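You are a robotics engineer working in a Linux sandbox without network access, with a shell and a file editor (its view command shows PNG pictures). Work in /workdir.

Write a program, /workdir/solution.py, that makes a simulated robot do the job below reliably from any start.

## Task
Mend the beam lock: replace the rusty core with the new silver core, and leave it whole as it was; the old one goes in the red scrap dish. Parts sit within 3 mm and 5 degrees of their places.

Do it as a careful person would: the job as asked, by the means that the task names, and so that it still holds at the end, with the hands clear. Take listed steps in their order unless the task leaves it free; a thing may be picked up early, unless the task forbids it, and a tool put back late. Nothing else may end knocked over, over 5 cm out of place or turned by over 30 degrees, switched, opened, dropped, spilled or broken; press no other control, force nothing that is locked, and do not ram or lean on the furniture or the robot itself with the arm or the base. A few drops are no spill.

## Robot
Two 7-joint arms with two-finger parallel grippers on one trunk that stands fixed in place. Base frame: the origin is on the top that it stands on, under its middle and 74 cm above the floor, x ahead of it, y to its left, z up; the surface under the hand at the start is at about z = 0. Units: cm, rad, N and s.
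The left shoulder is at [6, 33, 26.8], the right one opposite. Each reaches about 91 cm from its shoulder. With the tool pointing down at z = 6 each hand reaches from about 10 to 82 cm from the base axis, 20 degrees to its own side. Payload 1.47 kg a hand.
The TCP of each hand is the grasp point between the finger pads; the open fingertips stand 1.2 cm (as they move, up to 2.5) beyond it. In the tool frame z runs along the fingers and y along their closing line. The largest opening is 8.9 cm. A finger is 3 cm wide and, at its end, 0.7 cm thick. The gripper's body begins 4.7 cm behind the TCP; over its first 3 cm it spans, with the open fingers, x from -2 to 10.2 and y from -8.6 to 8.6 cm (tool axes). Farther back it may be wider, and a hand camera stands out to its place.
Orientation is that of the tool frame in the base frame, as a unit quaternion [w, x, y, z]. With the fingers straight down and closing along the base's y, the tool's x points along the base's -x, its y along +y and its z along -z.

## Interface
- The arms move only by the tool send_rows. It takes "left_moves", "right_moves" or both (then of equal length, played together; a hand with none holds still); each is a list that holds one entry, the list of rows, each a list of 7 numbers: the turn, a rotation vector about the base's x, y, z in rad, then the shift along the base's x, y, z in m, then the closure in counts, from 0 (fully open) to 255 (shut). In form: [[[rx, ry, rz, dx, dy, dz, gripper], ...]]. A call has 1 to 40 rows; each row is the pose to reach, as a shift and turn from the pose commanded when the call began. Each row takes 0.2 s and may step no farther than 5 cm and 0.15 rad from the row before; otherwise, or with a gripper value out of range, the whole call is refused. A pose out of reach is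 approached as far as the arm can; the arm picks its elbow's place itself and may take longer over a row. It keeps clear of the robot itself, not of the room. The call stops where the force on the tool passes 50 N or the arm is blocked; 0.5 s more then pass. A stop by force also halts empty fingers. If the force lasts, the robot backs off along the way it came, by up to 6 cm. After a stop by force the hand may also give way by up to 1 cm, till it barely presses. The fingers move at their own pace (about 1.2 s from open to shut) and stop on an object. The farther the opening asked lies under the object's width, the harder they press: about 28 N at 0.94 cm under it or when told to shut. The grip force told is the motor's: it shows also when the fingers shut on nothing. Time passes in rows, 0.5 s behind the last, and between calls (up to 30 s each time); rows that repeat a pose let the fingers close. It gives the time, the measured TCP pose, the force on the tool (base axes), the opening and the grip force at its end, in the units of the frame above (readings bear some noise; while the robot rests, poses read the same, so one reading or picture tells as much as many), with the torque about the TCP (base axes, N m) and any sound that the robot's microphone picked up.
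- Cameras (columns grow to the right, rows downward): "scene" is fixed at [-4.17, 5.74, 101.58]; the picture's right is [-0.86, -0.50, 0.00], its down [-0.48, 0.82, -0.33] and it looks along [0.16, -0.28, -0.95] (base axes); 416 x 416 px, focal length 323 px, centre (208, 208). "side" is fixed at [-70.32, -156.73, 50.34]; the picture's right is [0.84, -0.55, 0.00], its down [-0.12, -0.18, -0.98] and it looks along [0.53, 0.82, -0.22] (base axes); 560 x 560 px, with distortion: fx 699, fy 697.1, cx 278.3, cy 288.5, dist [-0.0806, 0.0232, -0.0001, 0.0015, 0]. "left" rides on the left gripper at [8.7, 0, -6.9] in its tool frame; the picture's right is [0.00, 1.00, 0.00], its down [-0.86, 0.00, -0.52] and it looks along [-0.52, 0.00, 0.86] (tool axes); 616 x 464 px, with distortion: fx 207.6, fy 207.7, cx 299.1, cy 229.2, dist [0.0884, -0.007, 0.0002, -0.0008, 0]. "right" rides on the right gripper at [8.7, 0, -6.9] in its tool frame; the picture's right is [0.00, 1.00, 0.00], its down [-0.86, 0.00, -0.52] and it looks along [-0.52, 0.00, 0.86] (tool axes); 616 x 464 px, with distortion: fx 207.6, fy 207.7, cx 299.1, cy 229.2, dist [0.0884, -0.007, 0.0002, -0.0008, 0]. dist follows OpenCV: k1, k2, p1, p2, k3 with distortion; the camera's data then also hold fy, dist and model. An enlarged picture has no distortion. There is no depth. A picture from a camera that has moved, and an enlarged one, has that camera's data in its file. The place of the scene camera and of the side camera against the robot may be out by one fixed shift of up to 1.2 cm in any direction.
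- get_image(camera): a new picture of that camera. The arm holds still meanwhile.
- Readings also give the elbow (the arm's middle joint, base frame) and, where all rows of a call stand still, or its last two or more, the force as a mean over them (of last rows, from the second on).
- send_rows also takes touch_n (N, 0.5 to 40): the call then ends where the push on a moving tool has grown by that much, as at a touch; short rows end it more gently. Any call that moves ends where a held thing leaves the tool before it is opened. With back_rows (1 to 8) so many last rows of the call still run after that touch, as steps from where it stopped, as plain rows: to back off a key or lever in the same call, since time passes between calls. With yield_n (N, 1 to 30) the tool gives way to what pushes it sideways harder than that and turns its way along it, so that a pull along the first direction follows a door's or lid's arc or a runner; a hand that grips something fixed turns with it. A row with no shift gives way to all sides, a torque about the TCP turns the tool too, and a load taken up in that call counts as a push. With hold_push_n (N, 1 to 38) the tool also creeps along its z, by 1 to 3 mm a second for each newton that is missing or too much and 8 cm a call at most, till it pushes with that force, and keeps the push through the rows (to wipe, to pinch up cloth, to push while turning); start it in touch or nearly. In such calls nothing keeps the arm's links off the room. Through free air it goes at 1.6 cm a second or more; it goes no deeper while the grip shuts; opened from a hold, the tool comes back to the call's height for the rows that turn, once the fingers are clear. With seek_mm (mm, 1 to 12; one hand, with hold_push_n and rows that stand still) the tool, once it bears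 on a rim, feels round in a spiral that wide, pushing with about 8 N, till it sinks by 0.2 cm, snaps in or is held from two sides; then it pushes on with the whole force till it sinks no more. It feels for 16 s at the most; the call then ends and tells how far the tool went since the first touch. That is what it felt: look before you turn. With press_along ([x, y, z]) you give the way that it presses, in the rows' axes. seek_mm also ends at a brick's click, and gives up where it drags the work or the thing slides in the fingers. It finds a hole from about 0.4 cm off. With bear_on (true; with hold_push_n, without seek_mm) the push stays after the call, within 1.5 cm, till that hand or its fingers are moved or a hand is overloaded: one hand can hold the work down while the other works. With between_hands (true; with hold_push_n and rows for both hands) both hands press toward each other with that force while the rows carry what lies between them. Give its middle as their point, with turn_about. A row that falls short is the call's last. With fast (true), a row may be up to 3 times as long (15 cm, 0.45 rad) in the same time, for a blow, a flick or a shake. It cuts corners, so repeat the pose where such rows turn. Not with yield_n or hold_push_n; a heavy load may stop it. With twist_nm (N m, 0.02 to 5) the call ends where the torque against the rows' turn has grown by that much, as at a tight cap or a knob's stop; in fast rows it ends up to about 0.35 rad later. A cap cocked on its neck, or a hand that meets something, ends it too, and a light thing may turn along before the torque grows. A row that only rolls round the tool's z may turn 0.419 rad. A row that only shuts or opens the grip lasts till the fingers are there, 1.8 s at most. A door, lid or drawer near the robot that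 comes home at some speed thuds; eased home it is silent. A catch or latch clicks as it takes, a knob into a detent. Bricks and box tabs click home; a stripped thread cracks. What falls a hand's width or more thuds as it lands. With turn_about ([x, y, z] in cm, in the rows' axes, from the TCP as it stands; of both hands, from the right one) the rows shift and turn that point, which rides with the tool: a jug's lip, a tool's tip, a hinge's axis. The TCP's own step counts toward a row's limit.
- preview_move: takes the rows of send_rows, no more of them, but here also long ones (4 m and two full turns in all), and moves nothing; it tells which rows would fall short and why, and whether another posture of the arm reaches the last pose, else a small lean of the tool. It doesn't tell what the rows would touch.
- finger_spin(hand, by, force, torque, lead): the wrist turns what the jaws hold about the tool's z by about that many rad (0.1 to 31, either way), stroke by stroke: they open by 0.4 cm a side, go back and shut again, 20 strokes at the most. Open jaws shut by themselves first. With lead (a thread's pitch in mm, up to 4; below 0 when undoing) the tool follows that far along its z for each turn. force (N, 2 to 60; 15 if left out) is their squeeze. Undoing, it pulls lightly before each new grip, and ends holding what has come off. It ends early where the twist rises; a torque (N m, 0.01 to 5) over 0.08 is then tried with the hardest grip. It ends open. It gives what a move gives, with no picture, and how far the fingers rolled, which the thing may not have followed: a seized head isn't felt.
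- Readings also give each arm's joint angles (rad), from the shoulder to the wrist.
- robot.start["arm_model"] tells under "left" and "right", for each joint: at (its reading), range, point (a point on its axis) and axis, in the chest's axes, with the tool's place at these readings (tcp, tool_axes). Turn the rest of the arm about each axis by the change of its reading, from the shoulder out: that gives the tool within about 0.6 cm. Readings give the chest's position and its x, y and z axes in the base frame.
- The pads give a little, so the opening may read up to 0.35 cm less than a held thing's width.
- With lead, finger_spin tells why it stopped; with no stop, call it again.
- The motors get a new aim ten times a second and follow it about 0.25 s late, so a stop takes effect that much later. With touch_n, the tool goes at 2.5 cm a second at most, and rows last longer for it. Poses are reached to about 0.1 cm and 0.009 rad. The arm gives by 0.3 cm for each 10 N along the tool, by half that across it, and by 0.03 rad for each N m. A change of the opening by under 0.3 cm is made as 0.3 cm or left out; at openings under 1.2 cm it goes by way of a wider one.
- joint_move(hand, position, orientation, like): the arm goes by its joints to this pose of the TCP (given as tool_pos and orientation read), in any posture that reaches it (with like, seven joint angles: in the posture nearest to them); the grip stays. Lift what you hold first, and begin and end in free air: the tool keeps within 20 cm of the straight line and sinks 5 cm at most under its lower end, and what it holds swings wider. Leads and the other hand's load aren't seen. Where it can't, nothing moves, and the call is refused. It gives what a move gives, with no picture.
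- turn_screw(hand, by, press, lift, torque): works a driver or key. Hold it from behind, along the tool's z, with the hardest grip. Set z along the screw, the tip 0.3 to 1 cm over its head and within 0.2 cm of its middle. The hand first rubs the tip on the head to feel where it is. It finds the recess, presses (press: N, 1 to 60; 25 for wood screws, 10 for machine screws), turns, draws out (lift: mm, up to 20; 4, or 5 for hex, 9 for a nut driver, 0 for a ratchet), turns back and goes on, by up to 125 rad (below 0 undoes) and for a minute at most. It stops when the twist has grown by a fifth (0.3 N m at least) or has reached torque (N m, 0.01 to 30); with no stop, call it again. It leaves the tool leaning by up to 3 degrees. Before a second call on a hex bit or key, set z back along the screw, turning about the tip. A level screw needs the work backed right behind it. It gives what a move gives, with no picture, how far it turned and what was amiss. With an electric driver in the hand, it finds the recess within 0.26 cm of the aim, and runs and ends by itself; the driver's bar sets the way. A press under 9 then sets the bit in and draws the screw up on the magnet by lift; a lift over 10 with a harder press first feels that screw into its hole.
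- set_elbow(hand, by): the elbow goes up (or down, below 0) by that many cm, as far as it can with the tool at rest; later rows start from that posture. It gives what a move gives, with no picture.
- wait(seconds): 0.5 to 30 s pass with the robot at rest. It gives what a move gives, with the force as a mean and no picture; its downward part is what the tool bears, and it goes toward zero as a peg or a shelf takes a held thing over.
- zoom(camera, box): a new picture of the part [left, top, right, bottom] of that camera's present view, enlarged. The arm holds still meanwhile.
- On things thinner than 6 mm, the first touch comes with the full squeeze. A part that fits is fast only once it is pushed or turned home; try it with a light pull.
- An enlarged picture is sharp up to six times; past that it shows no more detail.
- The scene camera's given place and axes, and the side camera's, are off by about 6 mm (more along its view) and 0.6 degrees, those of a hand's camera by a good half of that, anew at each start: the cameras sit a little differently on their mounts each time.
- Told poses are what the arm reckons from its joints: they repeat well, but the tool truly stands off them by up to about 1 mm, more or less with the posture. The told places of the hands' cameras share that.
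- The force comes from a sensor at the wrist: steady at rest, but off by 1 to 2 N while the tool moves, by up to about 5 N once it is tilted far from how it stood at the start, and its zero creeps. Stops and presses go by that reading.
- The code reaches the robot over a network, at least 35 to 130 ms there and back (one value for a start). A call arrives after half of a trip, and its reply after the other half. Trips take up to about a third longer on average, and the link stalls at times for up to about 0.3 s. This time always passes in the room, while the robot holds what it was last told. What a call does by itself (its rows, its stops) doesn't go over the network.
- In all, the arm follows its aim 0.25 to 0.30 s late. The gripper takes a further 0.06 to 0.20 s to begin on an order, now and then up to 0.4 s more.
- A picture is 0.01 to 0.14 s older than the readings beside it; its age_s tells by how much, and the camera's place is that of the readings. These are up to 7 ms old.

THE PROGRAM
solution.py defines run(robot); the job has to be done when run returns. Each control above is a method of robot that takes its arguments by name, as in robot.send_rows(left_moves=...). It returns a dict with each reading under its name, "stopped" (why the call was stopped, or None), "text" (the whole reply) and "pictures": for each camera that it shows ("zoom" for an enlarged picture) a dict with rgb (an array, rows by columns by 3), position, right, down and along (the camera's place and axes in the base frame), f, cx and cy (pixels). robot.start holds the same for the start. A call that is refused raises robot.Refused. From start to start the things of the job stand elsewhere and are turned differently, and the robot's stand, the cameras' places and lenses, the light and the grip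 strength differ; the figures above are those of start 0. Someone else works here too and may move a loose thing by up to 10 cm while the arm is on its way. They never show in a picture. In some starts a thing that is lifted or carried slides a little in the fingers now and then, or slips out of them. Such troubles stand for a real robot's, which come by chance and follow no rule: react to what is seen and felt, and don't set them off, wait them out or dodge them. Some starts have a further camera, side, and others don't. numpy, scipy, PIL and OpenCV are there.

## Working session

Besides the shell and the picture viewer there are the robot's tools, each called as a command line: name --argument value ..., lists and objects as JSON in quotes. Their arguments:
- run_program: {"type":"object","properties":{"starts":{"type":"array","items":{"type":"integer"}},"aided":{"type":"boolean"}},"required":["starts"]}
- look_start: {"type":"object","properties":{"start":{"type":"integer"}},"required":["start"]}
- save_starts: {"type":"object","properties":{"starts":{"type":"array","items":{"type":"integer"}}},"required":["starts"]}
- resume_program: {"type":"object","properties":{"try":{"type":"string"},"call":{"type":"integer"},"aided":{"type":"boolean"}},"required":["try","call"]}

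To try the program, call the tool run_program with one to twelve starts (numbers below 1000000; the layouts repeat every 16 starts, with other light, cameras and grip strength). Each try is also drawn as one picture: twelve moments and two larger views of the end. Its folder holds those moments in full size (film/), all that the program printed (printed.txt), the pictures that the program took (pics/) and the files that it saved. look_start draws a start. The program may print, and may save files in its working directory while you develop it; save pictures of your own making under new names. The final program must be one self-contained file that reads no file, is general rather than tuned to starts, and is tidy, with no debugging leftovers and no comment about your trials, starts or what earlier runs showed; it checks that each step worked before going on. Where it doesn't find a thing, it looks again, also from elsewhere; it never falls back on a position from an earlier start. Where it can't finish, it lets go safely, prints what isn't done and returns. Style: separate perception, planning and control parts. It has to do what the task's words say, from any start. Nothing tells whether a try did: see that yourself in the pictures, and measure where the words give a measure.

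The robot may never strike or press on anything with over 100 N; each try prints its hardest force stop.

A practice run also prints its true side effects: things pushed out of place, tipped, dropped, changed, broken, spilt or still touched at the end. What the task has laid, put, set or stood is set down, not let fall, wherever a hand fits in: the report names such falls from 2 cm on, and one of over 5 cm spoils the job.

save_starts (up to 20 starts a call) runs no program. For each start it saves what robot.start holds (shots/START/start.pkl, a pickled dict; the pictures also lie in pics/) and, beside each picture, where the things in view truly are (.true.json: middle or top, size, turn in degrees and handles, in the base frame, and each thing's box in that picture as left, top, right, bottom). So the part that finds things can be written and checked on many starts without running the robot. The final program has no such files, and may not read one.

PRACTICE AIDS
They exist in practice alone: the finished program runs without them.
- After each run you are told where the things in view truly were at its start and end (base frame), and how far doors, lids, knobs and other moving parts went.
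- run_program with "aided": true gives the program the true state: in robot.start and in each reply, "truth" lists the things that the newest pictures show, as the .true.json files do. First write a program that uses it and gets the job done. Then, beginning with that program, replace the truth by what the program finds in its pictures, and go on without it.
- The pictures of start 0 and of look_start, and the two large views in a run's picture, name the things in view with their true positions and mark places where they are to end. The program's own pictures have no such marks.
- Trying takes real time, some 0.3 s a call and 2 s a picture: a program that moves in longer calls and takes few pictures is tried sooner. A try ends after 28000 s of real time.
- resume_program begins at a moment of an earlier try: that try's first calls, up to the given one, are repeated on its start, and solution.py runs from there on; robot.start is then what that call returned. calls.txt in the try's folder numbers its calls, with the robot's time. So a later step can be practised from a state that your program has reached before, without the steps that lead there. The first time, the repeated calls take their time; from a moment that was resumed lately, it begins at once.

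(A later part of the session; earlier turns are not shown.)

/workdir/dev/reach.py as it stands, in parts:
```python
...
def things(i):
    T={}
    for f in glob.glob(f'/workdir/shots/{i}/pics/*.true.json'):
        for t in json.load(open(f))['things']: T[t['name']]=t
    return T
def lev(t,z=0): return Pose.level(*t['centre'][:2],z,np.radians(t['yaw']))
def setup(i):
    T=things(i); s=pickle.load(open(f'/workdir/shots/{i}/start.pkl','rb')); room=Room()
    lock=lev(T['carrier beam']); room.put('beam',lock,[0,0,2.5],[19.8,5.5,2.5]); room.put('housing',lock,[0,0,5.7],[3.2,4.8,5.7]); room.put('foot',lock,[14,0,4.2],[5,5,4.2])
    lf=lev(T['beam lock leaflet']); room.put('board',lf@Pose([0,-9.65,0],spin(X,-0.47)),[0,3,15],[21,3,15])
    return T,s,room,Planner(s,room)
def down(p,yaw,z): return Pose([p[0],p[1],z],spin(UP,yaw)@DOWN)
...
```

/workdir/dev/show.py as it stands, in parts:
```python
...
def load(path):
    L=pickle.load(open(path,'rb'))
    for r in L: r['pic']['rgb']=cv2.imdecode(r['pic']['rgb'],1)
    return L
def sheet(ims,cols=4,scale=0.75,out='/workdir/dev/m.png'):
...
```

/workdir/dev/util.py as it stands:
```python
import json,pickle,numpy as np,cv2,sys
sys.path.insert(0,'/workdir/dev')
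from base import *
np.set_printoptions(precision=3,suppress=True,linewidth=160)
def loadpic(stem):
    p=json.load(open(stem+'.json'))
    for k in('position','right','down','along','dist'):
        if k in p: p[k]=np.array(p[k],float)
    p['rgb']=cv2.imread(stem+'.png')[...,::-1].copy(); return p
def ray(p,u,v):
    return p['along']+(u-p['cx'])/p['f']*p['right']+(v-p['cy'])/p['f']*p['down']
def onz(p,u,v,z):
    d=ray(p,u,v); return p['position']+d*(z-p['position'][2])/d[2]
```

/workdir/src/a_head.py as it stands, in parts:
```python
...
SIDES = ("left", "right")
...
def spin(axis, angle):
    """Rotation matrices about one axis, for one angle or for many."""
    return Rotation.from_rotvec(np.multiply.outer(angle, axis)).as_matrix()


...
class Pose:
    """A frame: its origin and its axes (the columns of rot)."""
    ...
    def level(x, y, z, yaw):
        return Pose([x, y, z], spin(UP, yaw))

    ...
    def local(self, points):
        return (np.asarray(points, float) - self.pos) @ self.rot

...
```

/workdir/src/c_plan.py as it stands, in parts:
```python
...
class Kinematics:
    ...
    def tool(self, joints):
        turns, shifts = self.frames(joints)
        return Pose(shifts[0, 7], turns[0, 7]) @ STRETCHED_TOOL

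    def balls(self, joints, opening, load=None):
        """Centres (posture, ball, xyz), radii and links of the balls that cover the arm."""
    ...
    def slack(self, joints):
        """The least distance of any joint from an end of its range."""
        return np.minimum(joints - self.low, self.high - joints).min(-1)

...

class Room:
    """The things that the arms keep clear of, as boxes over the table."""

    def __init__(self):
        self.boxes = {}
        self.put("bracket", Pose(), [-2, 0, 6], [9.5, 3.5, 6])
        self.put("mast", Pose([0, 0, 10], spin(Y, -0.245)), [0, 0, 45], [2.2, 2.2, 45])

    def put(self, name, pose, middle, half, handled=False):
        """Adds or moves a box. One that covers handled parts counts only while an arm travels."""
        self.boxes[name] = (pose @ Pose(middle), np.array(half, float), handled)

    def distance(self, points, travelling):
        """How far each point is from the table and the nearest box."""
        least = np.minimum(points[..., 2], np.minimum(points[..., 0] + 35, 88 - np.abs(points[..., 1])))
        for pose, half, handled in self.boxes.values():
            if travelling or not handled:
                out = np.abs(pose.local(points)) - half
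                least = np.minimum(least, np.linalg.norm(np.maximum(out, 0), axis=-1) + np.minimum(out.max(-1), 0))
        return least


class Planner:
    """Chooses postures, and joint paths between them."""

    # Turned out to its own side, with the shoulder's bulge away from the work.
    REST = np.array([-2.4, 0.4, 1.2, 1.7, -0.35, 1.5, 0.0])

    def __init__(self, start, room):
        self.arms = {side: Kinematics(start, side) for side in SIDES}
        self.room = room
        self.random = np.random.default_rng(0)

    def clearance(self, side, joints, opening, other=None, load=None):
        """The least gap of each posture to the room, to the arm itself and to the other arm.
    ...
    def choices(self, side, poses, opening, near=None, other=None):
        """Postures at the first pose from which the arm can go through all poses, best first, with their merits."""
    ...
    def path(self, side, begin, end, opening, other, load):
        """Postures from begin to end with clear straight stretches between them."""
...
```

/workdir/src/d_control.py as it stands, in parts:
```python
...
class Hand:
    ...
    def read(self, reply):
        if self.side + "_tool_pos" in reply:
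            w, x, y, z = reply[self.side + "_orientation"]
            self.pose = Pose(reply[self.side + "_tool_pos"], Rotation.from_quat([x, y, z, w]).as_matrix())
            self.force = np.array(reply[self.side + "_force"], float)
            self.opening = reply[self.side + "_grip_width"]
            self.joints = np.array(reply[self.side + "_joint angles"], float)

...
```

View /workdir/dev/m.png

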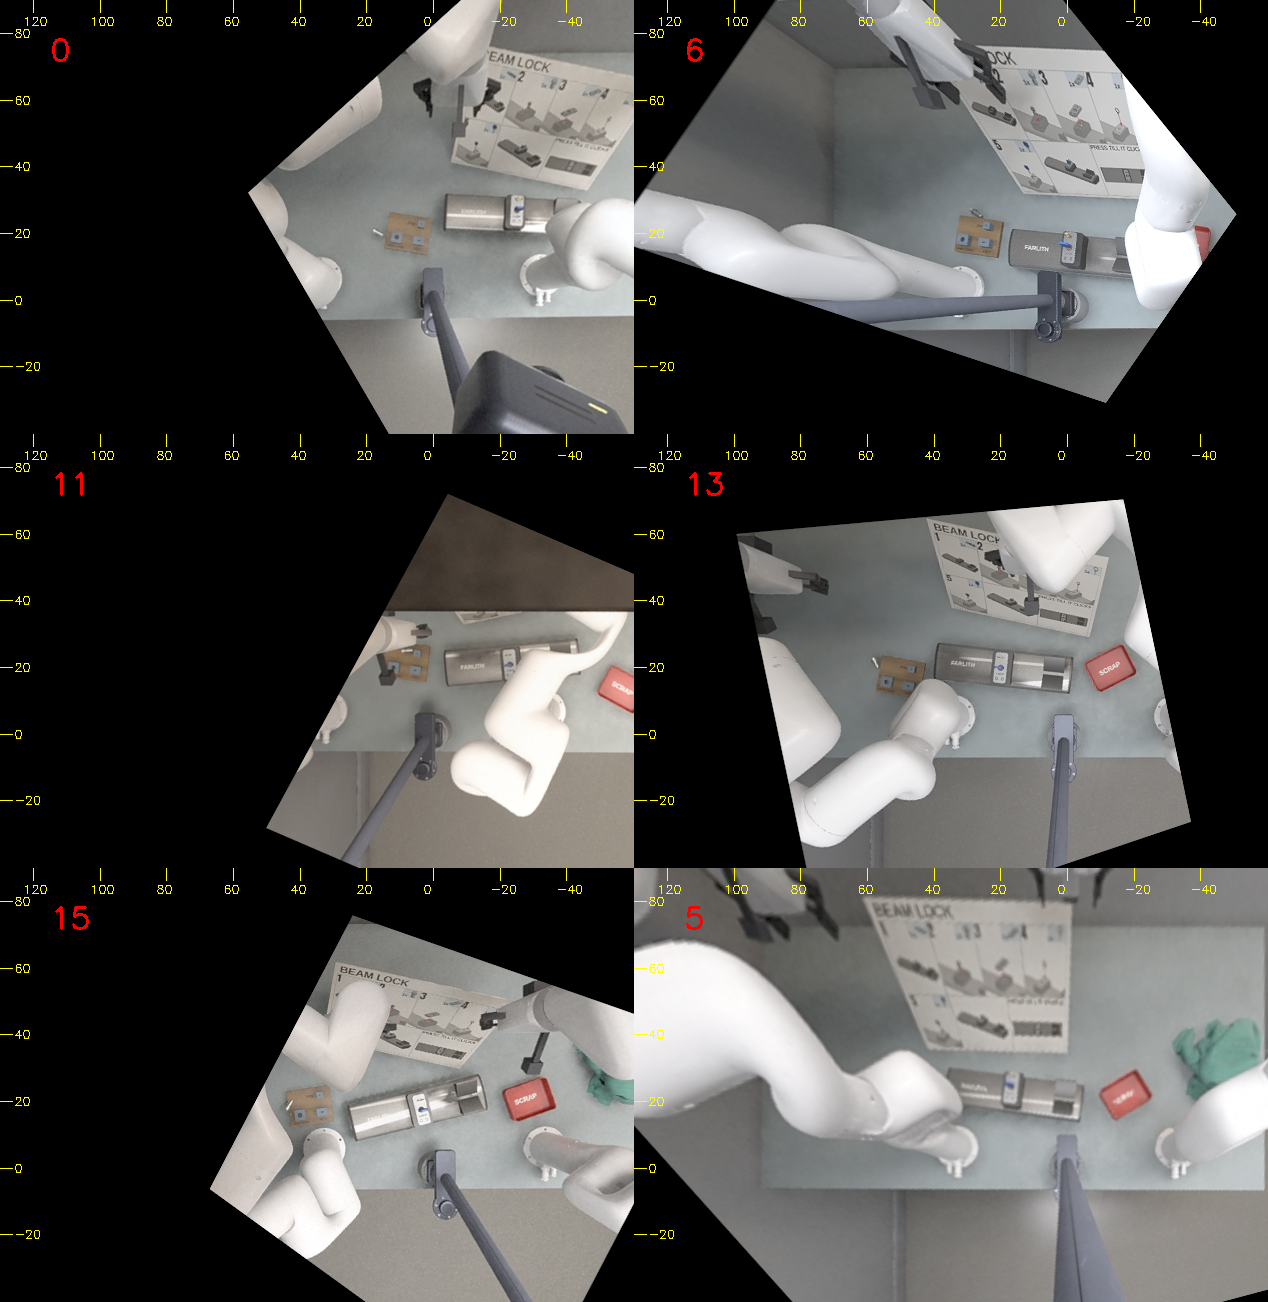

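```bash
cd /workdir; cat > dev/wall2.py <<'E'
import pickle,numpy as np,cv2
cells=[]
for n in range(16):
    s=pickle.load(open(f'shots/{n}/start.pkl','rb'))
    print(n,list(s['pictures']),np.round(s['pictures']['scene']['position']),np.round(s['pictures']['side']['position']) if 'side' in s['pictures'] else '',s['left_tool_pos'],s['right_tool_pos'],s['left_elbow'])
    if 'side' in s['pictures']:
        im=cv2.resize(s['pictures']['side']['rgb'],(480,480)); im=(255*(im/255.)**0.7).astype('u1'); cv2.putText(im,str(n),(20,40),0,1,(255,0,0),2); cells.append(im)
while len(cells)%3: cells.append(cells[0]*0)
cv2.imwrite('dev/m.png',np.vstack([np.hstack(cells[k:k+3]) for k in range(0,len(cells),3)])[...,::-1])
E
python dev/wall2.py
```

```text
0 ['scene', 'right', 'left', 'side'] [ -4.   6. 102.] [ -70. -157.   50.] [39.02, -3.54, 29.76] [39.83, -48.5, 36.57] [10.5, 28.3, 55.8]
1 ['scene', 'right', 'left', 'side'] [ 26.  14. 108.] [-30. -46.  63.] [33.25, 48.02, 36.7] [46.0, 5.14, 26.88] [0.41, 21.91, 53.89]
2 ['scene', 'right', 'left', 'side'] [ 38.  -2. 139.] [-15. -91.  66.] [31.91, -2.6, 36.69] [35.15, -50.73, 37.17] [6.72, 31.5, 56.51]
3 ['scene', 'right', 'left', 'side'] [ 24. -27. 108.] [-15. -95.  38.] [38.7, -6.16, 28.48] [36.36, -45.22, 36.22] [11.6, 26.81, 55.41]
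4 ['scene', 'right', 'left', 'side'] [ -2. -29. 102.] [ 13. -92.  44.] [38.87, 4.86, 27.98] [55.0, -32.99, 28.02] [6.51, 32.39, 56.59]
5 ['scene', 'right', 'left', 'side'] [-10.   2.  77.] [ 41. -71.  35.] [42.53, 50.74, 28.56] [46.26, 0.11, 31.07] [4.61, 31.5, 56.49]
6 ['scene', 'right', 'left', 'side'] [-17. -52.  81.] [  33. -117.   65.] [39.02, 3.02, 26.49] [54.93, -33.08, 26.5] [7.51, 31.3, 56.51]
7 ['scene', 'right', 'left', 'side'] [ -6.   1. 103.] [   8. -136.   39.] [38.57, -6.77, 32.3] [42.71, -44.7, 36.42] [11.8, 26.4, 55.21]
8 ['scene', 'right', 'left', 'side'] [ -4.   7. 100.] [ 16. -96.  42.] [38.58, -6.6, 31.51] [39.81, -44.73, 37.08] [11.51, 26.4, 55.3]
9 ['scene', 'right', 'left', 'side'] [ -1. -20. 104.] [ -42. -104.  132.] [38.82, 5.24, 28.65] [37.97, -26.4, 35.4] [5.9, 32.31, 56.59]
10 ['scene', 'right', 'left', 'side'] [-14.   6. 103.] [ 26. -65.  53.] [40.26, 48.53, 37.04] [38.56, 6.93, 34.32] [3.18, 28.4, 56.11]
11 ['scene', 'right', 'left', 'side'] [ 37. -43. 140.] [  -5. -109.   46.] [31.75, -4.18, 37.23] [44.67, -48.48, 26.47] [7.4, 30.4, 56.4]
12 ['scene', 'right', 'left', 'side'] [33.  1. 99.] [-24. -98.  45.] [38.93, -4.21, 32.8] [36.23, -52.85, 34.07] [10.7, 27.9, 55.71]
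13 ['scene', 'right', 'left', 'side'] [ 17.  -2. 106.] [-20. -40.  74.] [35.73, 53.17, 34.42] [38.89, 4.7, 36.49] [2.81, 26.2, 55.62]
14 ['scene', 'right', 'left', 'side'] [  5. -23. 104.] [ -46. -100.  131.] [55.96, 15.84, 27.06] [39.24, -24.48, 27.67] [16.2, 31.22, 54.71]
15 ['scene', 'right', 'left', 'side'] [ 28.  33. 106.] [-45. -65. 103.] [37.27, 27.5, 32.11] [38.84, -5.21, 33.61] [1.6, 50.09, 50.81]
```

View /workdir/dev/m.png

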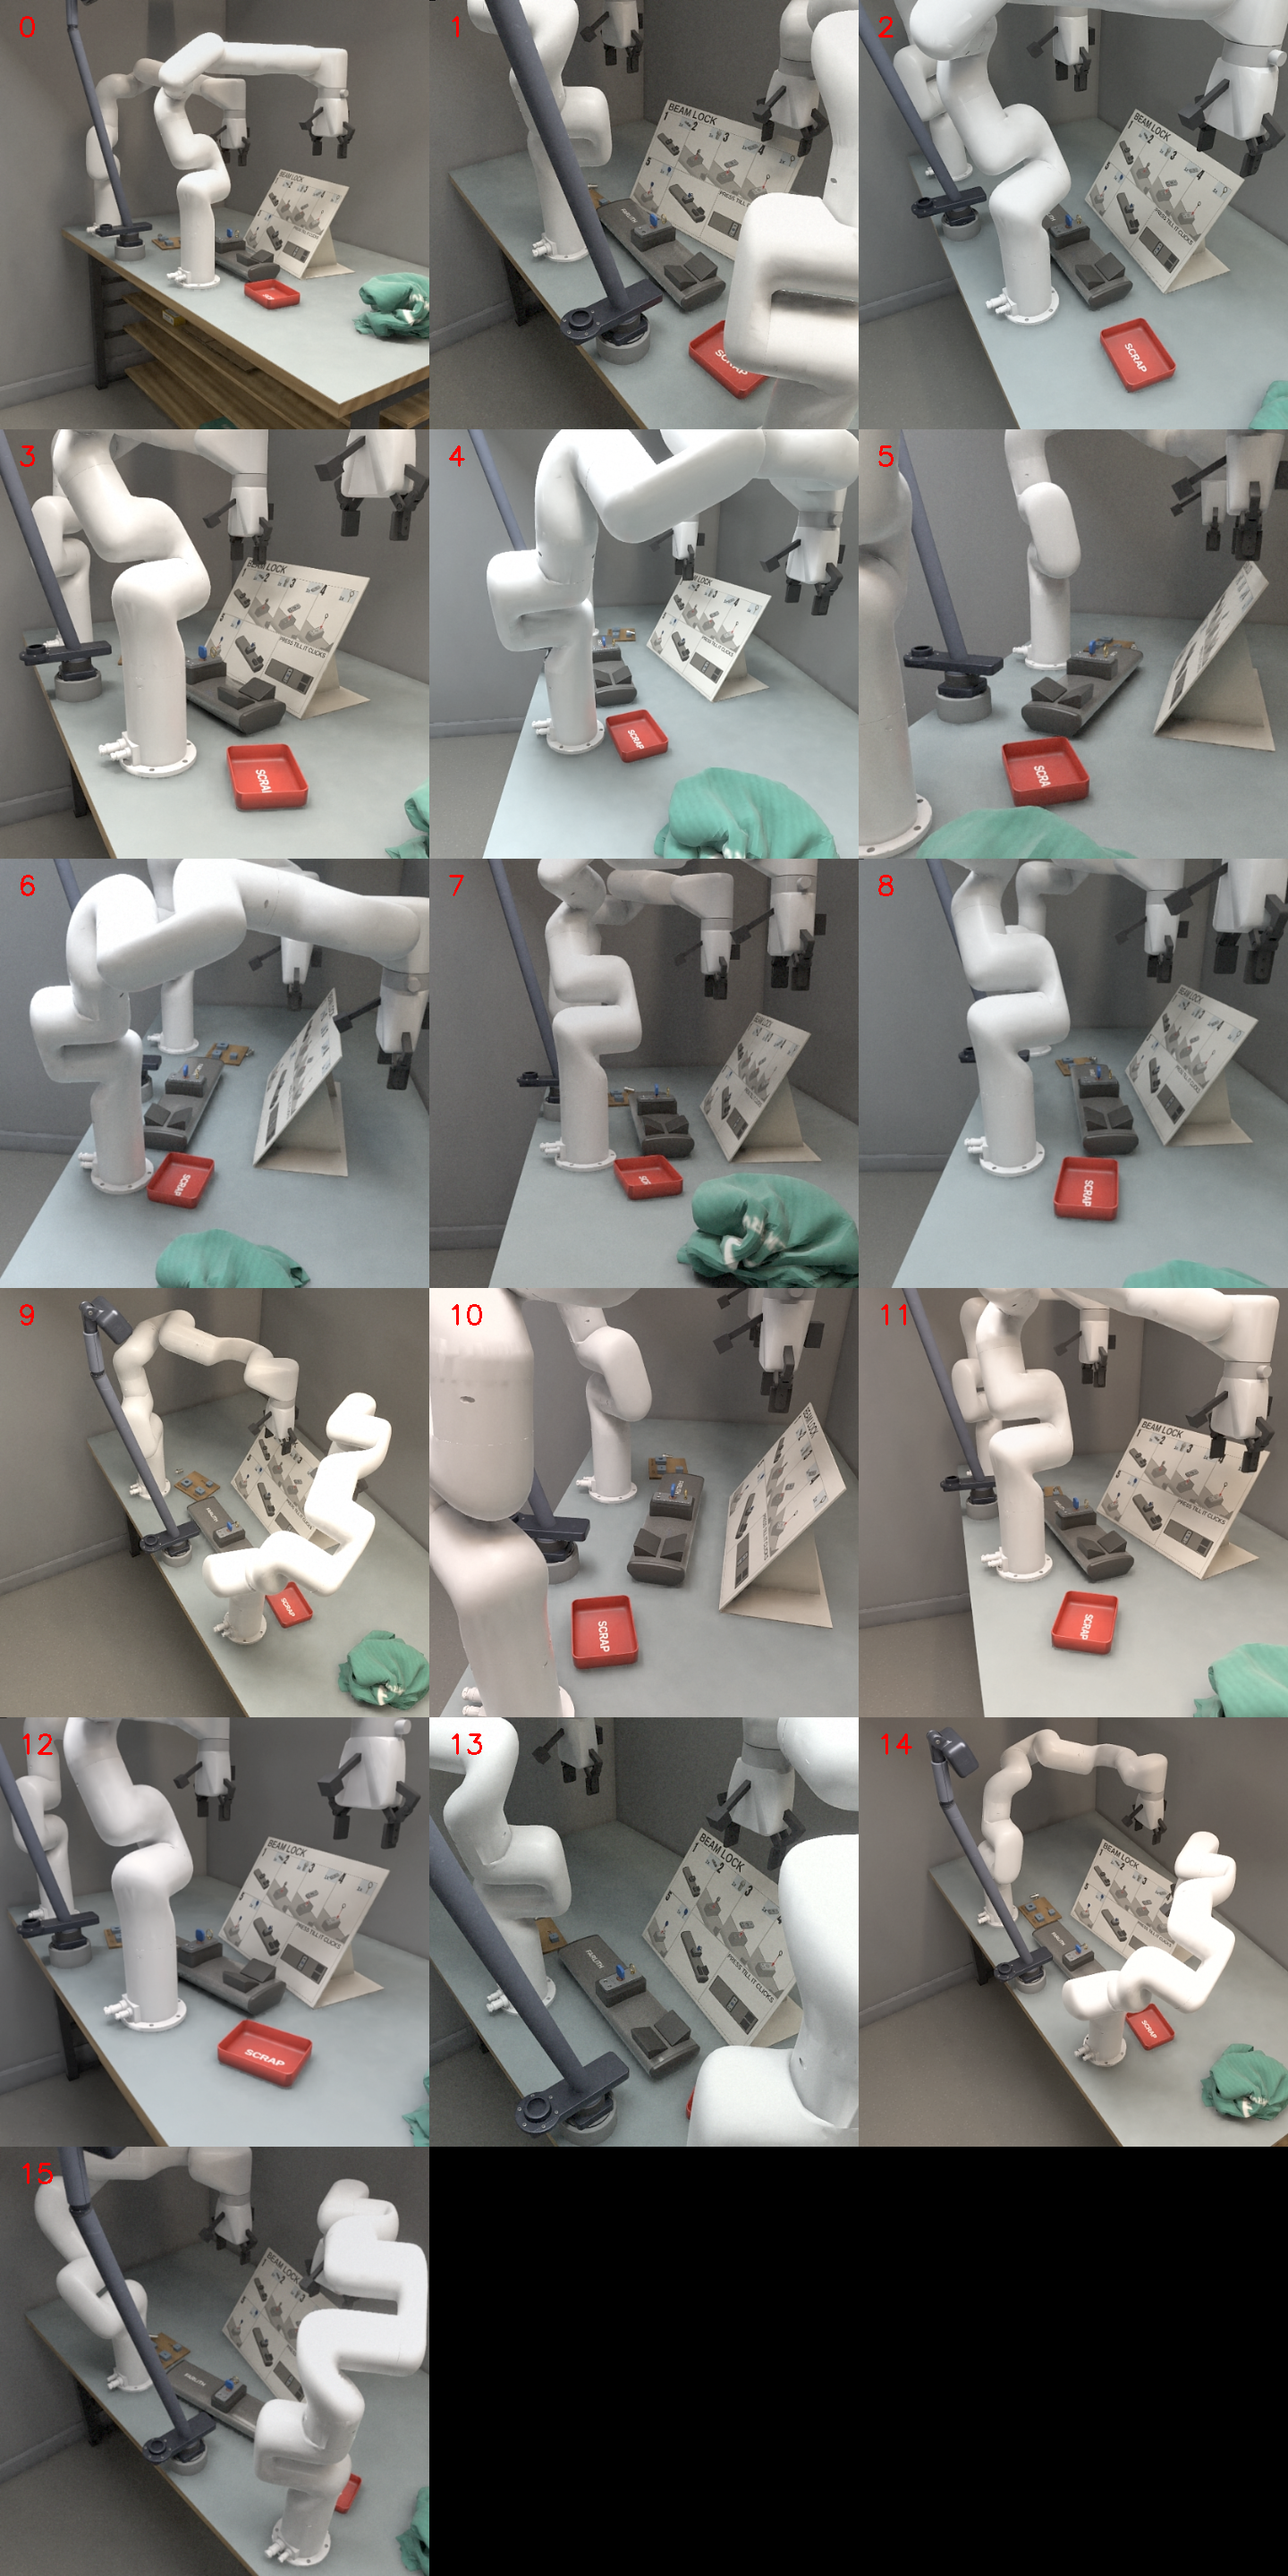

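```bash
cd /workdir; cat dev/reach.py; head -c 1500 runs/015_start0/printed.txt
```

```text
import json,glob,pickle,time
exec(open('/workdir/src/a_head.py').read()+open('/workdir/src/c_plan.py').read())
np.set_printoptions(precision=2,suppress=True,linewidth=170)
def things(i):
    T={}
    for f in glob.glob(f'/workdir/shots/{i}/pics/*.true.json'):
        for t in json.load(open(f))['things']: T[t['name']]=t
    return T
def lev(t,z=0): return Pose.level(*t['centre'][:2],z,np.radians(t['yaw']))
def setup(i):
    T=things(i); s=pickle.load(open(f'/workdir/shots/{i}/start.pkl','rb')); room=Room()
    lock=lev(T['carrier beam']); room.put('beam',lock,[0,0,2.5],[19.8,5.5,2.5]); room.put('housing',lock,[0,0,5.7],[3.2,4.8,5.7]); room.put('foot',lock,[14,0,4.2],[5,5,4.2])
    lf=lev(T['beam lock leaflet']); room.put('board',lf@Pose([0,-9.65,0],spin(X,-0.47)),[0,3,15],[21,3,15])
    return T,s,room,Planner(s,room)
def down(p,yaw,z): return Pose([p[0],p[1],z],spin(UP,yaw)@DOWN)
if __name__=='__main__':
  for i in range(16):
    t0=time.time(); T,s,room,P=setup(i); lock=lev(T['carrier beam']); out=f'{i:2d}'
    st=lev(T['core stand']) if 'core stand' in T else Pose.level(20,28,0,-1.5); c=T['new silver core']
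    L=[('key',lock.pos,lock.yaw,11.7,2),('pin',lock([0,2.8,0]),lock.yaw,11.4,2),('plate',lock.pos,lock.yaw+np.pi/2,10.3,5),('sK',st([3.4,-2,0]),st.yaw,6.4,2),('sP',st([3.4,3,0]),st.yaw,6,2),('new',c['centre'],np.radians(c['yaw']),2.8,3)]
    for n,p,yaw,z,w in L:
        out+=f' |{n}'
        for side in SIDES: out+=' '+side[0]+''.join('%2s'%('.' if m<0 else min(9,int(m*10))) for m in [P.merit(side,[down(p,yaw+a,z+6),down(p,yaw+a,z)],w) for a in(0,np.pi)])
    if 'red scrap dish' in T:
        p=T['red scrap dish']['centre']; out+=' |dish'
        for side in SIDES: out+=' '+side[0]+''.join('%2s'%('.' if m<0 else min(9,int(m*10))) for m in [P.merit(side,[down(p,a*np.pi/2,12),down(p,a*np.pi/2,5.5)],3) for a in range(4)])
    print(out,round(time.time()-t0))
[-1.16 -0.43  0.56  1.99  0.23  1.52  2.49]
[-1.2  0.   0.   1.6  0.   1.6  1. ] dev [-0.06 -0.    0.07  0.    0.   -0.    0.  ] [0.05 0.01] 2.6 None
['stopped', 'text', 't', 'left_tool_pos', 'left_orientation', 'left_force', 'left_moment', 'left_grip_width', 'left_grip_force', 'left_joint angles', 'left_elbow', 'right_tool_pos', 'right_orientation', 'right_force', 'right_moment', 'right_grip_width', 'right_grip_force', 'right_joint angles', 'right_elbow', 'chest position', 'chest axes', 'truth', 'pictures']
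[-1.6  0.   0.4  1.6  0.   1.6  1. ] dev [ 0.34 -0.   -0.33  0.    0.   -0.    0.  ] [0.02 0.01] 3.8 None
[-2.   0.   0.8  1.6  0.   1.6  1. ] dev [ 0.74 -0.   -0.73  0.    0.   -0.    0.  ] [0.02 0.01] 5.3 None
[-2.   0.   0.8  1.6  0.   1.6  1. ] dev [ 0.74 -0.   -0.73  0.    0.   -0.    0.  ] [0.02 0.01] 6.8 None
[-2.4  0.   1.2  1.6  0.   1.6  1. ] dev [ 1.14 -0.   -1.13  0.    0.   -0.    0.  ] [0.02 0.01] 8.7 None
      after [ 1.14 -0.   -1.13  0.    0.   -0.    0.  ]
[-2.4  0.   1.2  1.6  0.   1.6  1. ] dev [ 1.14 -0.   -1.13  0.    0.   -0.    0.  ] [0.02 0.01] 12.2 None
      after [ 1.14 -0.   -1.13  0.    0.   -0.    0.  ]
[-2.4  0.   1.2  1.6  0.   1.6  1. ] dev [ 1.14 -0.   -1.13  0.    0.   -0.    0.  ] [0.02 0.01] 15.7 None
      after [ 1.14 -0.   -1.13  0.    0.   -0.    0.  ]
[-2.8  0.   1.6  1.6  0.   1.6  1. ] dev [ 1.53 -0.   -1.53  0.    0.   -0.    0.  ] [0.02 0.01] 19.5 None
[-2.8  0.   1.6  1.6  0.   1.6  1. ] dev [ 1.53 -0.   -1.53  0.    0.   -
```

```bash
cd /workdir; python - <<'E'
import re
s=open('src/c_plan.py').read()
old=s[s.index('class Room:'):s.index('class Planner:')]
new='''class Room:
    """The space that the arms may use, and the things in it that they keep clear of, as boxes."""

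    def __init__(self):
        self.low, self.high = np.array([-35.0, -70.0, 0.0]), np.array([68.0, 49.0, 88.0])
        self.boxes = {}
        self.put("bracket", Pose(), [-2, 0, 6], [9.5, 3.5, 6])
        self.put("mast", Pose([0, 0, 10], spin(Y, -0.245)), [0, 0, 45], [2.2, 2.2, 45])

    def widen(self, points, by):
        """Takes the space to either side of some points as free of walls."""
        sideways = np.reshape(points, (-1, 3))[:, 1]
        self.low[1], self.high[1] = min(self.low[1], sideways.min() - by), max(self.high[1], sideways.max() + by)

    def put(self, name, pose, middle, half, handled=False):
        """Adds or moves a box. One that covers handled parts counts only while an arm travels."""
        self.boxes[name] = (pose @ Pose(middle), np.array(half, float), handled)

    def distance(self, points, travelling):
        """How far each point is from the bounds and from the nearest box."""
        least = np.minimum(points - self.low, self.high - points).min(-1)
        for pose, half, handled in self.boxes.values():
            if travelling or not handled:
                out = np.abs(pose.local(points)) - half
                least = np.minimum(least, np.linalg.norm(np.maximum(out, 0), axis=-1) + np.minimum(out.max(-1), 0))
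        return least


'''
open('src/c_plan.py','w').write(s.replace(old,new))
r=open('dev/reach.py').read()
r=r.replace("    return T,s,room,Planner","    room.widen(lock.pos,60)\n    return T,s,room,Planner")
open('dev/reach.py','w').write(r)
E
cat > dev/rest.py <<'E'
import sys; sys.path.insert(0,'/workdir/dev')
from reach import *
Planner.REST=np.array([-2.4,0.4,1.2,1.7,-0.35,1.5,0])
work={'left':[], 'right':[]}
for i in range(16):
    T,s,room,P=setup(i); lock=lev(T['carrier beam']); c=T['new silver core']
    st=lev(T['core stand']) if 'core stand' in T else Pose.level(20,28,0,-1.5)
    for p,yaw,z,w in [(lock.pos,lock.yaw,11.7,2),(lock.pos,lock.yaw+np.pi/2,10.3,5),(st([3.4,-2,0]),st.yaw,6.4,2)]:
        for side in SIDES:
            if abs(p[1]-(33 if side=='left' else -33))>52: continue
            for a in(0,np.pi):
                j,m=P.choices(side,[down(p,yaw+a,z+6),down(p,yaw+a,z)],w)
                if len(m) and m[0]>0.3: work[side].append(j[0])
print({k:len(v) for k,v in work.items()})
room=Room(); room.put('board',Pose([44,0,0]),[0,0,13],[12,60,14]); P=Planner(s,room)
W,Wr,_=P.arms['right'].balls(np.array(work['right']),3.)
rng=np.random.default_rng(0); res=[]
def score(q):
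    c,r,l=P.arms['left'].balls(q,3.); b=l>1
    own=P.clearance('left',q[None],8.8,(np.array([-1.5,0,0,1.6,0,1.6,0]),0),[])[0]
    d=(np.linalg.norm(W[:,:,None]-c[0][b][None,None],axis=-1)-Wr[None,:,None]-r[b]).min((1,2))
    return min(own,2.4)*5+np.minimum(d,10).mean()+0.5*np.percentile(d,5)-3*max(0,0.35-abs(q[1]))*10-10*max(0,.4-P.arms['left'].slack(q)),own,np.percentile(d,[0,5,20])
best=[]
for k in range(8):
    q=np.array([rng.uniform(-3,3),rng.choice([-.4,.4]),0,1.7,0,1.5,0]); q[2]=np.clip(-q[0],-2.6,2.6); sc=score(q)
    for it in range(350):
        n=q+rng.normal(0,.15,7); t=score(n)
        if t[0]>sc[0]: q,sc=n,t
    t=P.arms['left'].tool(q); print(q,np.round(sc[0],1),round(sc[1],1),sc[2],t.pos,t.rot[:,2])
E
python dev/rest.py
```

```text
{'left': 52, 'right': 46}
[ 2.27  0.35 -1.56  1.1  -0.19  0.97  0.53] 26.7 2.7 [ 4.08  9.78 11.25] [ 41.09 -14.53  71.83] [ 0.86 -0.34 -0.38]
[-2.63 -0.36  2.58  1.26  0.17  2.14 -0.96] 22.7 3.5 [3.87 3.9  7.3 ] [47.3  28.01 35.48] [-0.54 -0.   -0.84]
[ 2.66  1.24 -2.6   1.66 -0.2   1.31 -1.58] 28.4 2.8 [ 7.51 12.99 13.48] [20.92 14.85 74.44] [ 0.84  0.53 -0.09]
[-2.39  0.29  2.95  1.62  0.18  1.56 -0.4 ] 21.4 2.4 [ 7.36  8.66 11.29] [39.2   7.99 50.54] [ 0.08 -0.32 -0.94]
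[ 0.85 -0.35  0.13  1.63  0.12  0.72  0.25] 27.5 3.8 [ 6.93 11.08 11.99] [ 31.91 -11.14  69.85] [ 0.46 -0.78 -0.42]
[ 1.21 -0.35 -0.25  1.61 -0.28  1.2   0.95] 26.4 2.1 [ 9.57 11.81 13.35] [39.02 -1.11 59.21] [ 0.5  -0.39 -0.77]
[ 2.49 -0.28 -2.05  1.11 -0.19  2.61 -0.65] 24.6 2.3 [ 7.45 10.3  12.12] [35.87 29.56 48.44] [-0.64  0.18 -0.75]
[ 1.27 -0.46  0.38  1.66 -1.3   2.59  1.37] 28.7 2.5 [10.19 13.44 15.1 ] [17.88 24.57 66.39] [ 0.6   0.73 -0.32]
```

```bash
cd /workdir; sed -i '/^best=\[\]/,$d' dev/rest.py; cat >> dev/rest.py <<'E'
for q in ([1.0,-.35,-.9,1.6,0,1.5,0],[0.9,-.35,-.8,1.65,.2,1.3,0],[0.9,-.35,-.6,1.7,.2,1.3,0],[0.7,-.4,-.6,1.7,.2,1.3,0],[1.0,-.3,-.9,1.5,.2,1.4,0],[2.5,.35,-2.4,1.6,0,1.4,0],[-2.5,.3,2.6,1.6,0,1.4,0],[-2.2,.35,2.4,1.7,0,1.3,0]):
    q=np.array(q); sc=score(q); t=P.arms['left'].tool(q); print(q,np.round(sc[0],1),round(sc[1],1),sc[2],t.pos,t.rot[:,2])
E
python dev/rest.py
```

```text
{'left': 52, 'right': 46}
[ 1.   -0.35 -0.9   1.6   0.    1.5   0.  ] -7.1 -4.6 [ 8.08 12.11 13.61] [50.92 33.08 48.1 ] [ 0.23 -0.29 -0.93]
[ 0.9  -0.35 -0.8   1.65  0.2   1.3   0.  ] -3.3 -3.8 [ 7.31 11.43 12.9 ] [53.45 28.58 51.57] [ 0.37 -0.46 -0.81]
[ 0.9  -0.35 -0.6   1.7   0.2   1.3   0.  ] 7.9 -1.6 [ 7.31 11.43 12.9 ] [49.95 18.43 51.21] [ 0.28 -0.48 -0.83]
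[ 0.7 -0.4 -0.6  1.7  0.2  1.3  0. ] -1.0 -3.2 [ 6.01 10.01 11.5 ] [50.99 28.28 53.11] [ 0.4  -0.44 -0.81]
[ 1.  -0.3 -0.9  1.5  0.2  1.4  0. ] -2.4 -3.4 [ 7.83 12.11 13.57] [53.68 29.01 54.41] [ 0.36 -0.44 -0.82]
[ 2.5   0.35 -2.4   1.6   0.    1.4   0.  ] 27.2 4.2 [ 4.77 10.55 12.39] [51.14 23.98 51.54] [ 0.41  0.19 -0.89]
[-2.5  0.3  2.6  1.6  0.   1.4  0. ] 10.0 -0.6 [ 8.19  8.76 14.05] [51.89 31.34 51.76] [ 0.37 -0.19 -0.91]
[-2.2   0.35  2.4   1.7   0.    1.3   0.  ] 0.9 -2.5 [ 5.87  7.67 11.96] [52.97 27.23 48.4 ] [ 0.33 -0.3  -0.89]
```

```bash
cd /workdir; sed -i 's/    # Turned out to its own side, with the shoulder.s bulge away from the work./    # Raised and pointing ahead, with the shoulder'"'"'s bulge turned away from the work./; s/REST = np.array(\[-2.4, 0.4, 1.2, 1.7, -0.35, 1.5, 0.0\])/REST = np.array([2.4, 0.35, -2.4, 1.75, 0.0, 1.55, 0.0])/' src/c_plan.py; grep -n "REST =" -B1 src/c_plan.py; python dev/reach.py; python - <<'E'
import sys; sys.path.insert(0,'/workdir/dev')
from reach import *
T,s,room,P=setup(0); t=P.arms['left'].tool(P.REST); print(t.pos,t.rot,P.clearance('left',P.REST[None],8.8,None,[]))
E
```

```text
164-    # Raised and pointing ahead, with the shoulder's bulge turned away from the work.
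165:    REST = np.array([2.4, 0.35, -2.4, 1.75, 0.0, 1.55, 0.0])
 0 |key l 4 4 r 4 4 |pin l 3 3 r 3 3 |plate l 0 0 r 0 0 |sK l 9 9 r 9 9 |sP l 9 9 r 9 9 |new l 9 9 r 9 9 |dish l . . . . r 9 9 9 9 0
 1 |key l 4 4 r 4 4 |pin l 3 3 r 3 3 |plate l 0 0 r 0 0 |sK l 7 6 r . . |sP l 9 9 r . . |new l 9 9 r . . 0
 2 |key l 4 4 r 4 4 |pin l 3 3 r 3 3 |plate l 0 0 r 0 0 |sK l 9 9 r 9 9 |sP l 9 9 r 9 9 |new l 9 5 r 9 9 |dish l . . . . r 9 9 9 9 0
 3 |key l 4 4 r 4 4 |pin l 3 3 r 3 3 |plate l 0 0 r 0 0 |sK l 9 9 r 9 9 |sP l 9 9 r 9 9 |new l 9 9 r 8 8 |dish l . . . . r 8 8 8 6 0
 4 |key l 4 4 r 4 4 |pin l 3 3 r 3 3 |plate l 0 0 r 0 0 |sK l 6 6 r 7 7 |sP l 9 9 r 9 9 |new l 6 8 r 6 9 0
 5 |key l 4 4 r 4 4 |pin l 3 3 r 3 3 |plate l 0 0 r 0 0 |sK l 7 1 r . . |sP l 8 9 r . . |new l 9 9 r . . |dish l 9 9 9 9 r 9 9 9 9 0
 6 |key l 4 4 r 4 4 |pin l 3 3 r 3 3 |plate l 0 0 r 0 0 |sK l 6 7 r 8 8 |sP l 9 9 r 9 9 |new l 9 9 r 8 8 |dish l . 3 4 2 r . 3 4 3 0
 7 |key l 4 4 r 4 4 |pin l 3 3 r 3 3 |plate l 0 0 r 0 0 |sK l 9 9 r 9 9 |sP l 9 9 r 9 9 |new l 4 7 r 4 9 |dish l . . . . r 7 7 7 5 0
 8 |key l 4 4 r 4 4 |pin l 3 3 r 3 3 |plate l 0 0 r 0 0 |sK l 9 9 r 9 9 |sP l 9 9 r 9 9 |new l 9 9 r 9 9 |dish l . . . . r 6 7 8 8 0
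 9 |key l 4 4 r 4 4 |pin l 3 3 r 3 3 |plate l 0 0 r 0 0 |sK l 4 7 r 3 9 |sP l 9 9 r 9 9 |new l 3 3 r 2 2 |dish l . 5 5 3 r . 6 6 6 0
10 |key l 4 4 r 4 4 |pin l 3 3 r 3 3 |plate l 0 0 r 0 0 |sK l 7 7 r . . |sP l 9 9 r . . |new l 9 9 r . . 0
11 |key l 4 4 r 4 4 |pin l 3 3 r 3 3 |plate l 0 0 r 0 0 |sK l 9 9 r 9 9 |sP l 9 9 r 9 9 |new l 9 9 r 9 9 |dish l . . . . r 9 9 9 9 0
12 |key l 4 4 r 4 4 |pin l 3 3 r 3 3 |plate l 0 0 r 0 0 |sK l 5 5 r 5 5 |sP l 9 9 r 9 9 |new l 9 9 r 9 9 |dish l . . . . r 9 9 9 9 0
13 |key l 4 4 r 4 4 |pin l 3 3 r 3 3 |plate l 0 0 r 0 0 |sK l 7 0 r . . |sP l 8 7 r . . |new l 9 9 r . . |dish l 9 9 9 9 r 9 9 8 9 0
14 |key l 4 4 r 4 4 |pin l 3 3 r 3 3 |plate l 0 0 r 0 0 |sK l 4 6 r 4 7 |sP l 8 9 r 9 9 |new l 3 5 r 4 4 |dish l . 4 4 3 r . 6 6 6 0
15 |key l 4 4 r 4 4 |pin l 3 3 r 3 3 |plate l 0 0 r 0 0 |sK l 1 1 r 0 0 |sP l 7 7 r 4 4 |new l 6 6 r . . |dish l . 8 9 8 r . 6 6 6 0
[47.18 30.47 42.84] [[ 0.99  0.03  0.1 ]
 [ 0.01 -0.97  0.23]
 [ 0.1  -0.23 -0.97]] [4.69]
```

```bash
cd /workdir; python - <<'E'
import sys; sys.path.insert(0,'/workdir/dev')
from reach import *
print(things(13)['new silver core']); print(things(13)['blue key']); print(things(13)['core stand'])
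for i in range(16):
    T=things(i); c=T['new silver core']; print(i,c['centre'],c['yaw'],c.get('tilt'),c['size'], np.round(lev(T['core stand']).local(c['centre']),1) if 'core stand' in T else '')
E
cat dev/edge.py | head -80; sed -n 1,200p dev/cal3.py | head -80
```

```text
{'name': 'new silver core', 'centre': [21.8, 56.3, 0.9], 'size': [1.9, 1.9, 3.2], 'yaw': 111.0, 'tilt': 81, 'foot_top_z': [-0.4, 2.1], 'box': [312, 41, 328, 74]}
{'name': 'blue key', 'centre': [20.1, 17.5, 8.8], 'size': [2.4, 0.6, 5.3], 'yaw': -96.0, 'tilt': 0, 'foot_top_z': [6.2, 11.4]}
{'name': 'core stand', 'centre': [17.6, 48.9, 1.2], 'size': [13.0, 11.0, 2.3], 'yaw': -100.0, 'tilt': 0, 'foot_top_z': [0.0, 2.3], 'box': [216, -10, 319, 79]}
0 [19.4, 15.7, 0.9] 140.0 81 [1.9, 1.9, 3.2] [-9.  -1.4  0.9]
1 [25.8, 54.3, 0.9] -13.0 80 [1.9, 1.9, 3.2] [-7.6  6.3  0.9]
2 [19.9, 16.1, 0.8] 22.0 81 [1.9, 1.9, 3.2] [-8.4  2.6  0.8]
3 [26.5, 28.1, 0.9] -83.0 81 [1.9, 1.9, 3.2] [-11.5   1.5   0.9]
4 [24.5, 26.8, 1.8] -15.0 80 [1.9, 1.9, 3.2] [1.6 3.8 1.8]
5 [24.1, 49.7, 0.8] 11.0 81 [1.9, 1.9, 3.2] [-1.   6.4  0.8]
6 [28.3, 28.3, 0.8] -41.0 81 [1.9, 1.9, 3.2] [-1.5  6.8  0.8]
7 [19.4, 20.5, 1.8] -18.0 80 [1.9, 1.9, 3.2] [-5.7  2.5  1.8]
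8 [26.2, 21.5, 0.9] 129.0 80 [1.9, 1.9, 3.2] [-4.   6.8  0.9]
9 [18.1, 36.3, 0.9] -94.0 81 [1.9, 1.9, 3.2] [-10.4   1.3   0.9]
10 [18.6, 56.1, 0.8] 100.0 81 [1.9, 1.9, 3.2] [-7.5  0.2  0.8]
11 [24.2, 8.0, 1.8] -86.0 80 [1.9, 1.9, 3.2] [0.3 3.6 1.8]
12 [26.1, 8.6, 0.9] -84.0 80 [1.9, 1.9, 3.2] [-5.   8.1  0.9]
13 [21.8, 56.3, 0.9] 111.0 81 [1.9, 1.9, 3.2] [-8.   2.9  0.9]
14 [21.1, 35.0, 0.8] -98.0 81 [1.9, 1.9, 3.2] 
15 [19.2, 43.4, 1.8] -32.0 80 [1.9, 1.9, 3.2] [-6.1  1.4  1.8]
import sys; sys.path.insert(0,'/workdir/dev')
from util import *
from scipy.optimize import least_squares
_a=np.radians(31.16); MOUNT=np.array([[0,1,0],[-np.cos(_a),0,-np.sin(_a)],[-np.sin(_a),0,np.cos(_a)]]).T
class View:
    def __init__(s,r,delta=np.zeros(6)):
        pic=r['zoom']; s.pic=pic; s.img=pic['rgb'].astype(np.float32)
        s.R0=Rot.from_matrix(np.array([pic['right'],pic['down'],pic['along']]).T).as_matrix(); s.Rt=s.R0@MOUNT.T
        s.pt=np.array(r['last'][r['side']+'_tool_pos']); s.w=r['last'][r['side']+'_grip_width']
        s.p0=s.pt+s.Rt@[8.67,0,-6.9]
        s.set(delta)
    def set(s,d):
        s.R=s.R0@Rot.from_rotvec(d[3:]).as_matrix(); s.p=s.p0+s.R0@d[:3]
    def proj(s,P):
        c=(P-s.p)@s.R
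        return c[...,:2]/c[...,2:]*s.pic['f']+[s.pic['cx'],s.pic['cy']]-0.5*PIXOFF
PIXOFF=0
def rrect(cx,cy,a,b,r,z,step=0.15,corners=True):
    P=[];O=[]
    for k in range(4):
        n=np.array([np.cos(k*np.pi/2),np.sin(k*np.pi/2)]); t=np.array([-n[1],n[0]])
        h,l=(a,b) if k%2==0 else (b,a)
        N=NN[(round(step,3),k%2)] if False else 12
        for s in np.linspace(-1,1,N): P.append(n*h+t*s*(l-r)); O.append(n)
        if corners:
            c=n*(h-r)+t*(l-r)
            for an in(0.4,0.785,1.17):
                m=n*np.cos(an)+t*np.sin(an); P.append(c+r*m); O.append(m)
    P=np.array(P)+[cx,cy]; O=np.array(O)
    P=np.c_[P,np.full(len(P),z)]; O=np.c_[O,np.zeros(len(O))]
    return P,O,np.cross([0,0,1],O)
def circ(cx,cy,r,z,n=24):
    a=np.arange(n)*2*np.pi/n; O=np.c_[np.cos(a),np.sin(a),0*a]
    return O*r+[cx,cy,z],O,np.cross([0,0,1],O)
def line(a,b,o,n=12):
    a=np.array(a,float);b=np.array(b,float)
    P=a+np.linspace(0,1,n)[:,None]*(b-a); T=np.tile((b-a)/np.linalg.norm(b-a),(n,1))
    return P,np.tile(np.array(o,float),(n,1)),T
def cat(*L): return tuple(np.vstack([l[i] for l in L]) for i in range(3))
def search(v,P,O,T,reach,chan=None,sigma=None):
    u=v.proj(P); t=v.proj(P+1e-3*T)-u; t/=np.linalg.norm(t,axis=1)[:,None]
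    n=np.c_[t[:,1],-t[:,0]]; n*=np.sign(((v.proj(P+1e-3*O)-u)*n).sum(1))[:,None]
    s=np.arange(-reach-2,reach+2.01,0.5); w=np.array([-2,-1,0,1,2])
    g=u[:,None,None,:]+s[None,:,None,None]*n[:,None,None,:]+w[None,None,:,None]*t[:,None,None,:]
    g=g.reshape(len(u),-1,2).astype(np.float32)
    im=cv2.GaussianBlur(v.img,(0,0),0.8)
    pr=cv2.remap(im,g[...,0],g[...,1],cv2.INTER_LINEAR,borderMode=cv2.BORDER_REPLICATE).reshape(len(u),len(s),5,3).mean(2)
    d=pr[:,2:]-pr[:,:-2]; s=s[1:-1]
    m=np.linalg.norm(d,axis=2) if chan is None else d@np.array(chan,float)
    pk=(m[:,1:-1]>=m[:,:-2])&(m[:,1:-1]>m[:,2:])
    sc=np.where(pk,m[:,1:-1]*np.exp(-0.5*(s[1:-1]/(sigma or reach))**2),-1)
    k=sc.argmax(1)+1; i=np.arange(len(u))
    a,b,c=m[i,k-1],m[i,k],m[i,k+1]
    off=s[k]+0.5*0.5*(a-c)/np.minimum(a-2*b+c,-1e-6)
    H,W=v.img.shape[:2]
    ok=(sc.max(1)>2.5)&(u[:,0]>4)&(u[:,0]<W-4)&(u[:,1]>4)&(u[:,1]<H-4)
    return u+off[:,None]*n,n,ok
def draw(v,P,q=None,ok=None,scale=2):
    im=cv2.resize(v.pic['rgb'],None,fx=scale,fy=scale,interpolation=cv2.INTER_CUBIC)
    for x in v.proj(P): cv2.circle(im,(int(round((x[0]+.5)*scale-.5)),int(round((x[1]+.5)*scale-.5))),1,(255,0,0),-1)
    if q is not None:
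        for x in q[ok]: cv2.circle(im,(int(round((x[0]+.5)*scale-.5)),int(round((x[1]+.5)*scale-.5))),1,(0,255,0),-1)
    return im[::-1,::-1]
def tile(ims,cols,out='/workdir/dev/m.png'):
    h=max(i.shape[0] for i in ims);w=max(i.shape[1] for i in ims)
    W=np.zeros((h*((len(ims)+cols-1)//cols),w*cols,3),np.uint8)
    for j,i in enumerate(ims): W[h*(j//cols):h*(j//cols)+i.shape[0],w*(j%cols):w*(j%cols)+i.shape[1]]=i
    cv2.imwrite(out,W[...,::-1])
def tip(w): return 1.235-4.2039+np.sqrt(5.5**2-(w/2-0.8935)**2)
from edge import *
L=pickle.load(open('/workdir/dev/log5.pkl','rb'))
delta=np.load('/workdir/dev/delta0L.npy')
x0=dict(e=0,pf=-1.5,pz=-0.1,b=1.6,tz=0,th=0.7,y0=0,rx=0,ry=0,rz=0,pn=1.5)
names=list(x0)
def fing(d,w):
    t=tip(w); Ls=[]
    for s in(-1,1):
        yi=s*(w/2+d['e'])+d['y0']; yo=s*(w/2+d['th'])+d['y0']
        Ls+=[line([d['pf'],yi,t-2.7],[d['pf'],yi,t-0.5],[0,-s,0],16),
             line([-1.1,yi,t+d['pz']],[1.1,yi,t+d['pz']],[0,-s,0],16),
             line([d['b'],yo,t-0.9],[d['b'],yo,t-0.25],[0,s,0],8),
             line([d['b']-0.05,yo-s*0.12,t+d['tz']-.05],[d['b']-0.05,yo-s*0.38,t+d['tz']-.05],[0,0,1],6)]
    P,O,T=cat(*Ls); R=Rot.from_rotvec([d['rx'],d['ry'],d['rz']]).as_matrix()
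    return P@R.T,O@R.T,T@R.T
def world(M,r):
    v=r.setdefault('v',None) or View(r); r['v']=v; R=v.Rt; p=v.pt
    return M[0]@R.T+p,M[1]@R.T,M[2]@R.T
S=[r for r in L if r['tag'][0]=='f' and r['side']=='left']
V=[View(r,delta) for r in S]
x=np.array([x0[n] for n in names],float)
W=lambda r:r['last'][r['side']+'_grip_width']
for it,reach in enumerate([20,14,10,6,4,3]):
    obs=[search(v,*world(fing(dict(zip(names,x)),W(r)),r),reach,[.6,.6,.6]) for v,r in zip(V,S)]
    def res(x):
        d=dict(zip(names,x))
        return np.concatenate([((v.proj(world(fing(d,W(r)),r)[0])-q)*n).sum(1)[ok] for v,r,(q,n,ok) in zip(V,S,obs)]+[[d['rx']*100,d['ry']*100,d['rz']*100,d['pn']-1.5]])
    s=least_squares(res,x,loss='cauchy',f_scale=max(0.4,reach/5)); x=s.x
    print(reach,np.median(abs(s.fun)))
d=dict(zip(names,x))
print({n:round(float(a),4) for n,a in zip(names,x)},[W(r) for r in S])
tile([draw(v,world(fing(d,W(r)),r)[0],o[0],o[2],1) for v,r,o in zip(V,S,obs)],3)
for v,r,(q,n,ok) in zip(V,S,obs):
    e=((v.proj(world(fing(d,W(r)),r)[0])-q)*n).sum(1); e[~ok]=np.nan
    k=0;out=[]
    for m in [16,16,8,6]*2:
        out.append((e[k],e[k+m-1])); k+=m
    print(np.round(out,1).tolist())
```

```bash
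cd /workdir; python - <<'E'
import sys; sys.path.insert(0,'/workdir/dev')
from show import *
L=load('runs/016_start13/log.pkl'); ims=[]
for i in (19,20):
    r=L[i]; pic=r['pic']; t=[t for t in r['truth'] if t['name']=='new silver core'][0]; im=pic['rgb'].copy()
    def pr(P):
        d=np.array(P)-pic['position']; return tuple(int(v) for v in (pic['f']*(d@pic['right'])/(d@pic['along'])+pic['cx'],pic['f']*(d@pic['down'])/(d@pic['along'])+pic['cy']))
    a=np.radians(t['yaw']); c=np.array(t['centre']); cv2.arrowedLine(im,pr(c),pr(c+[2*np.cos(a),2*np.sin(a),0]),(255,0,0),2); ims.append((str(t['yaw']),im))
sheet(ims,2,1)
E
```

```text
(no output)
```

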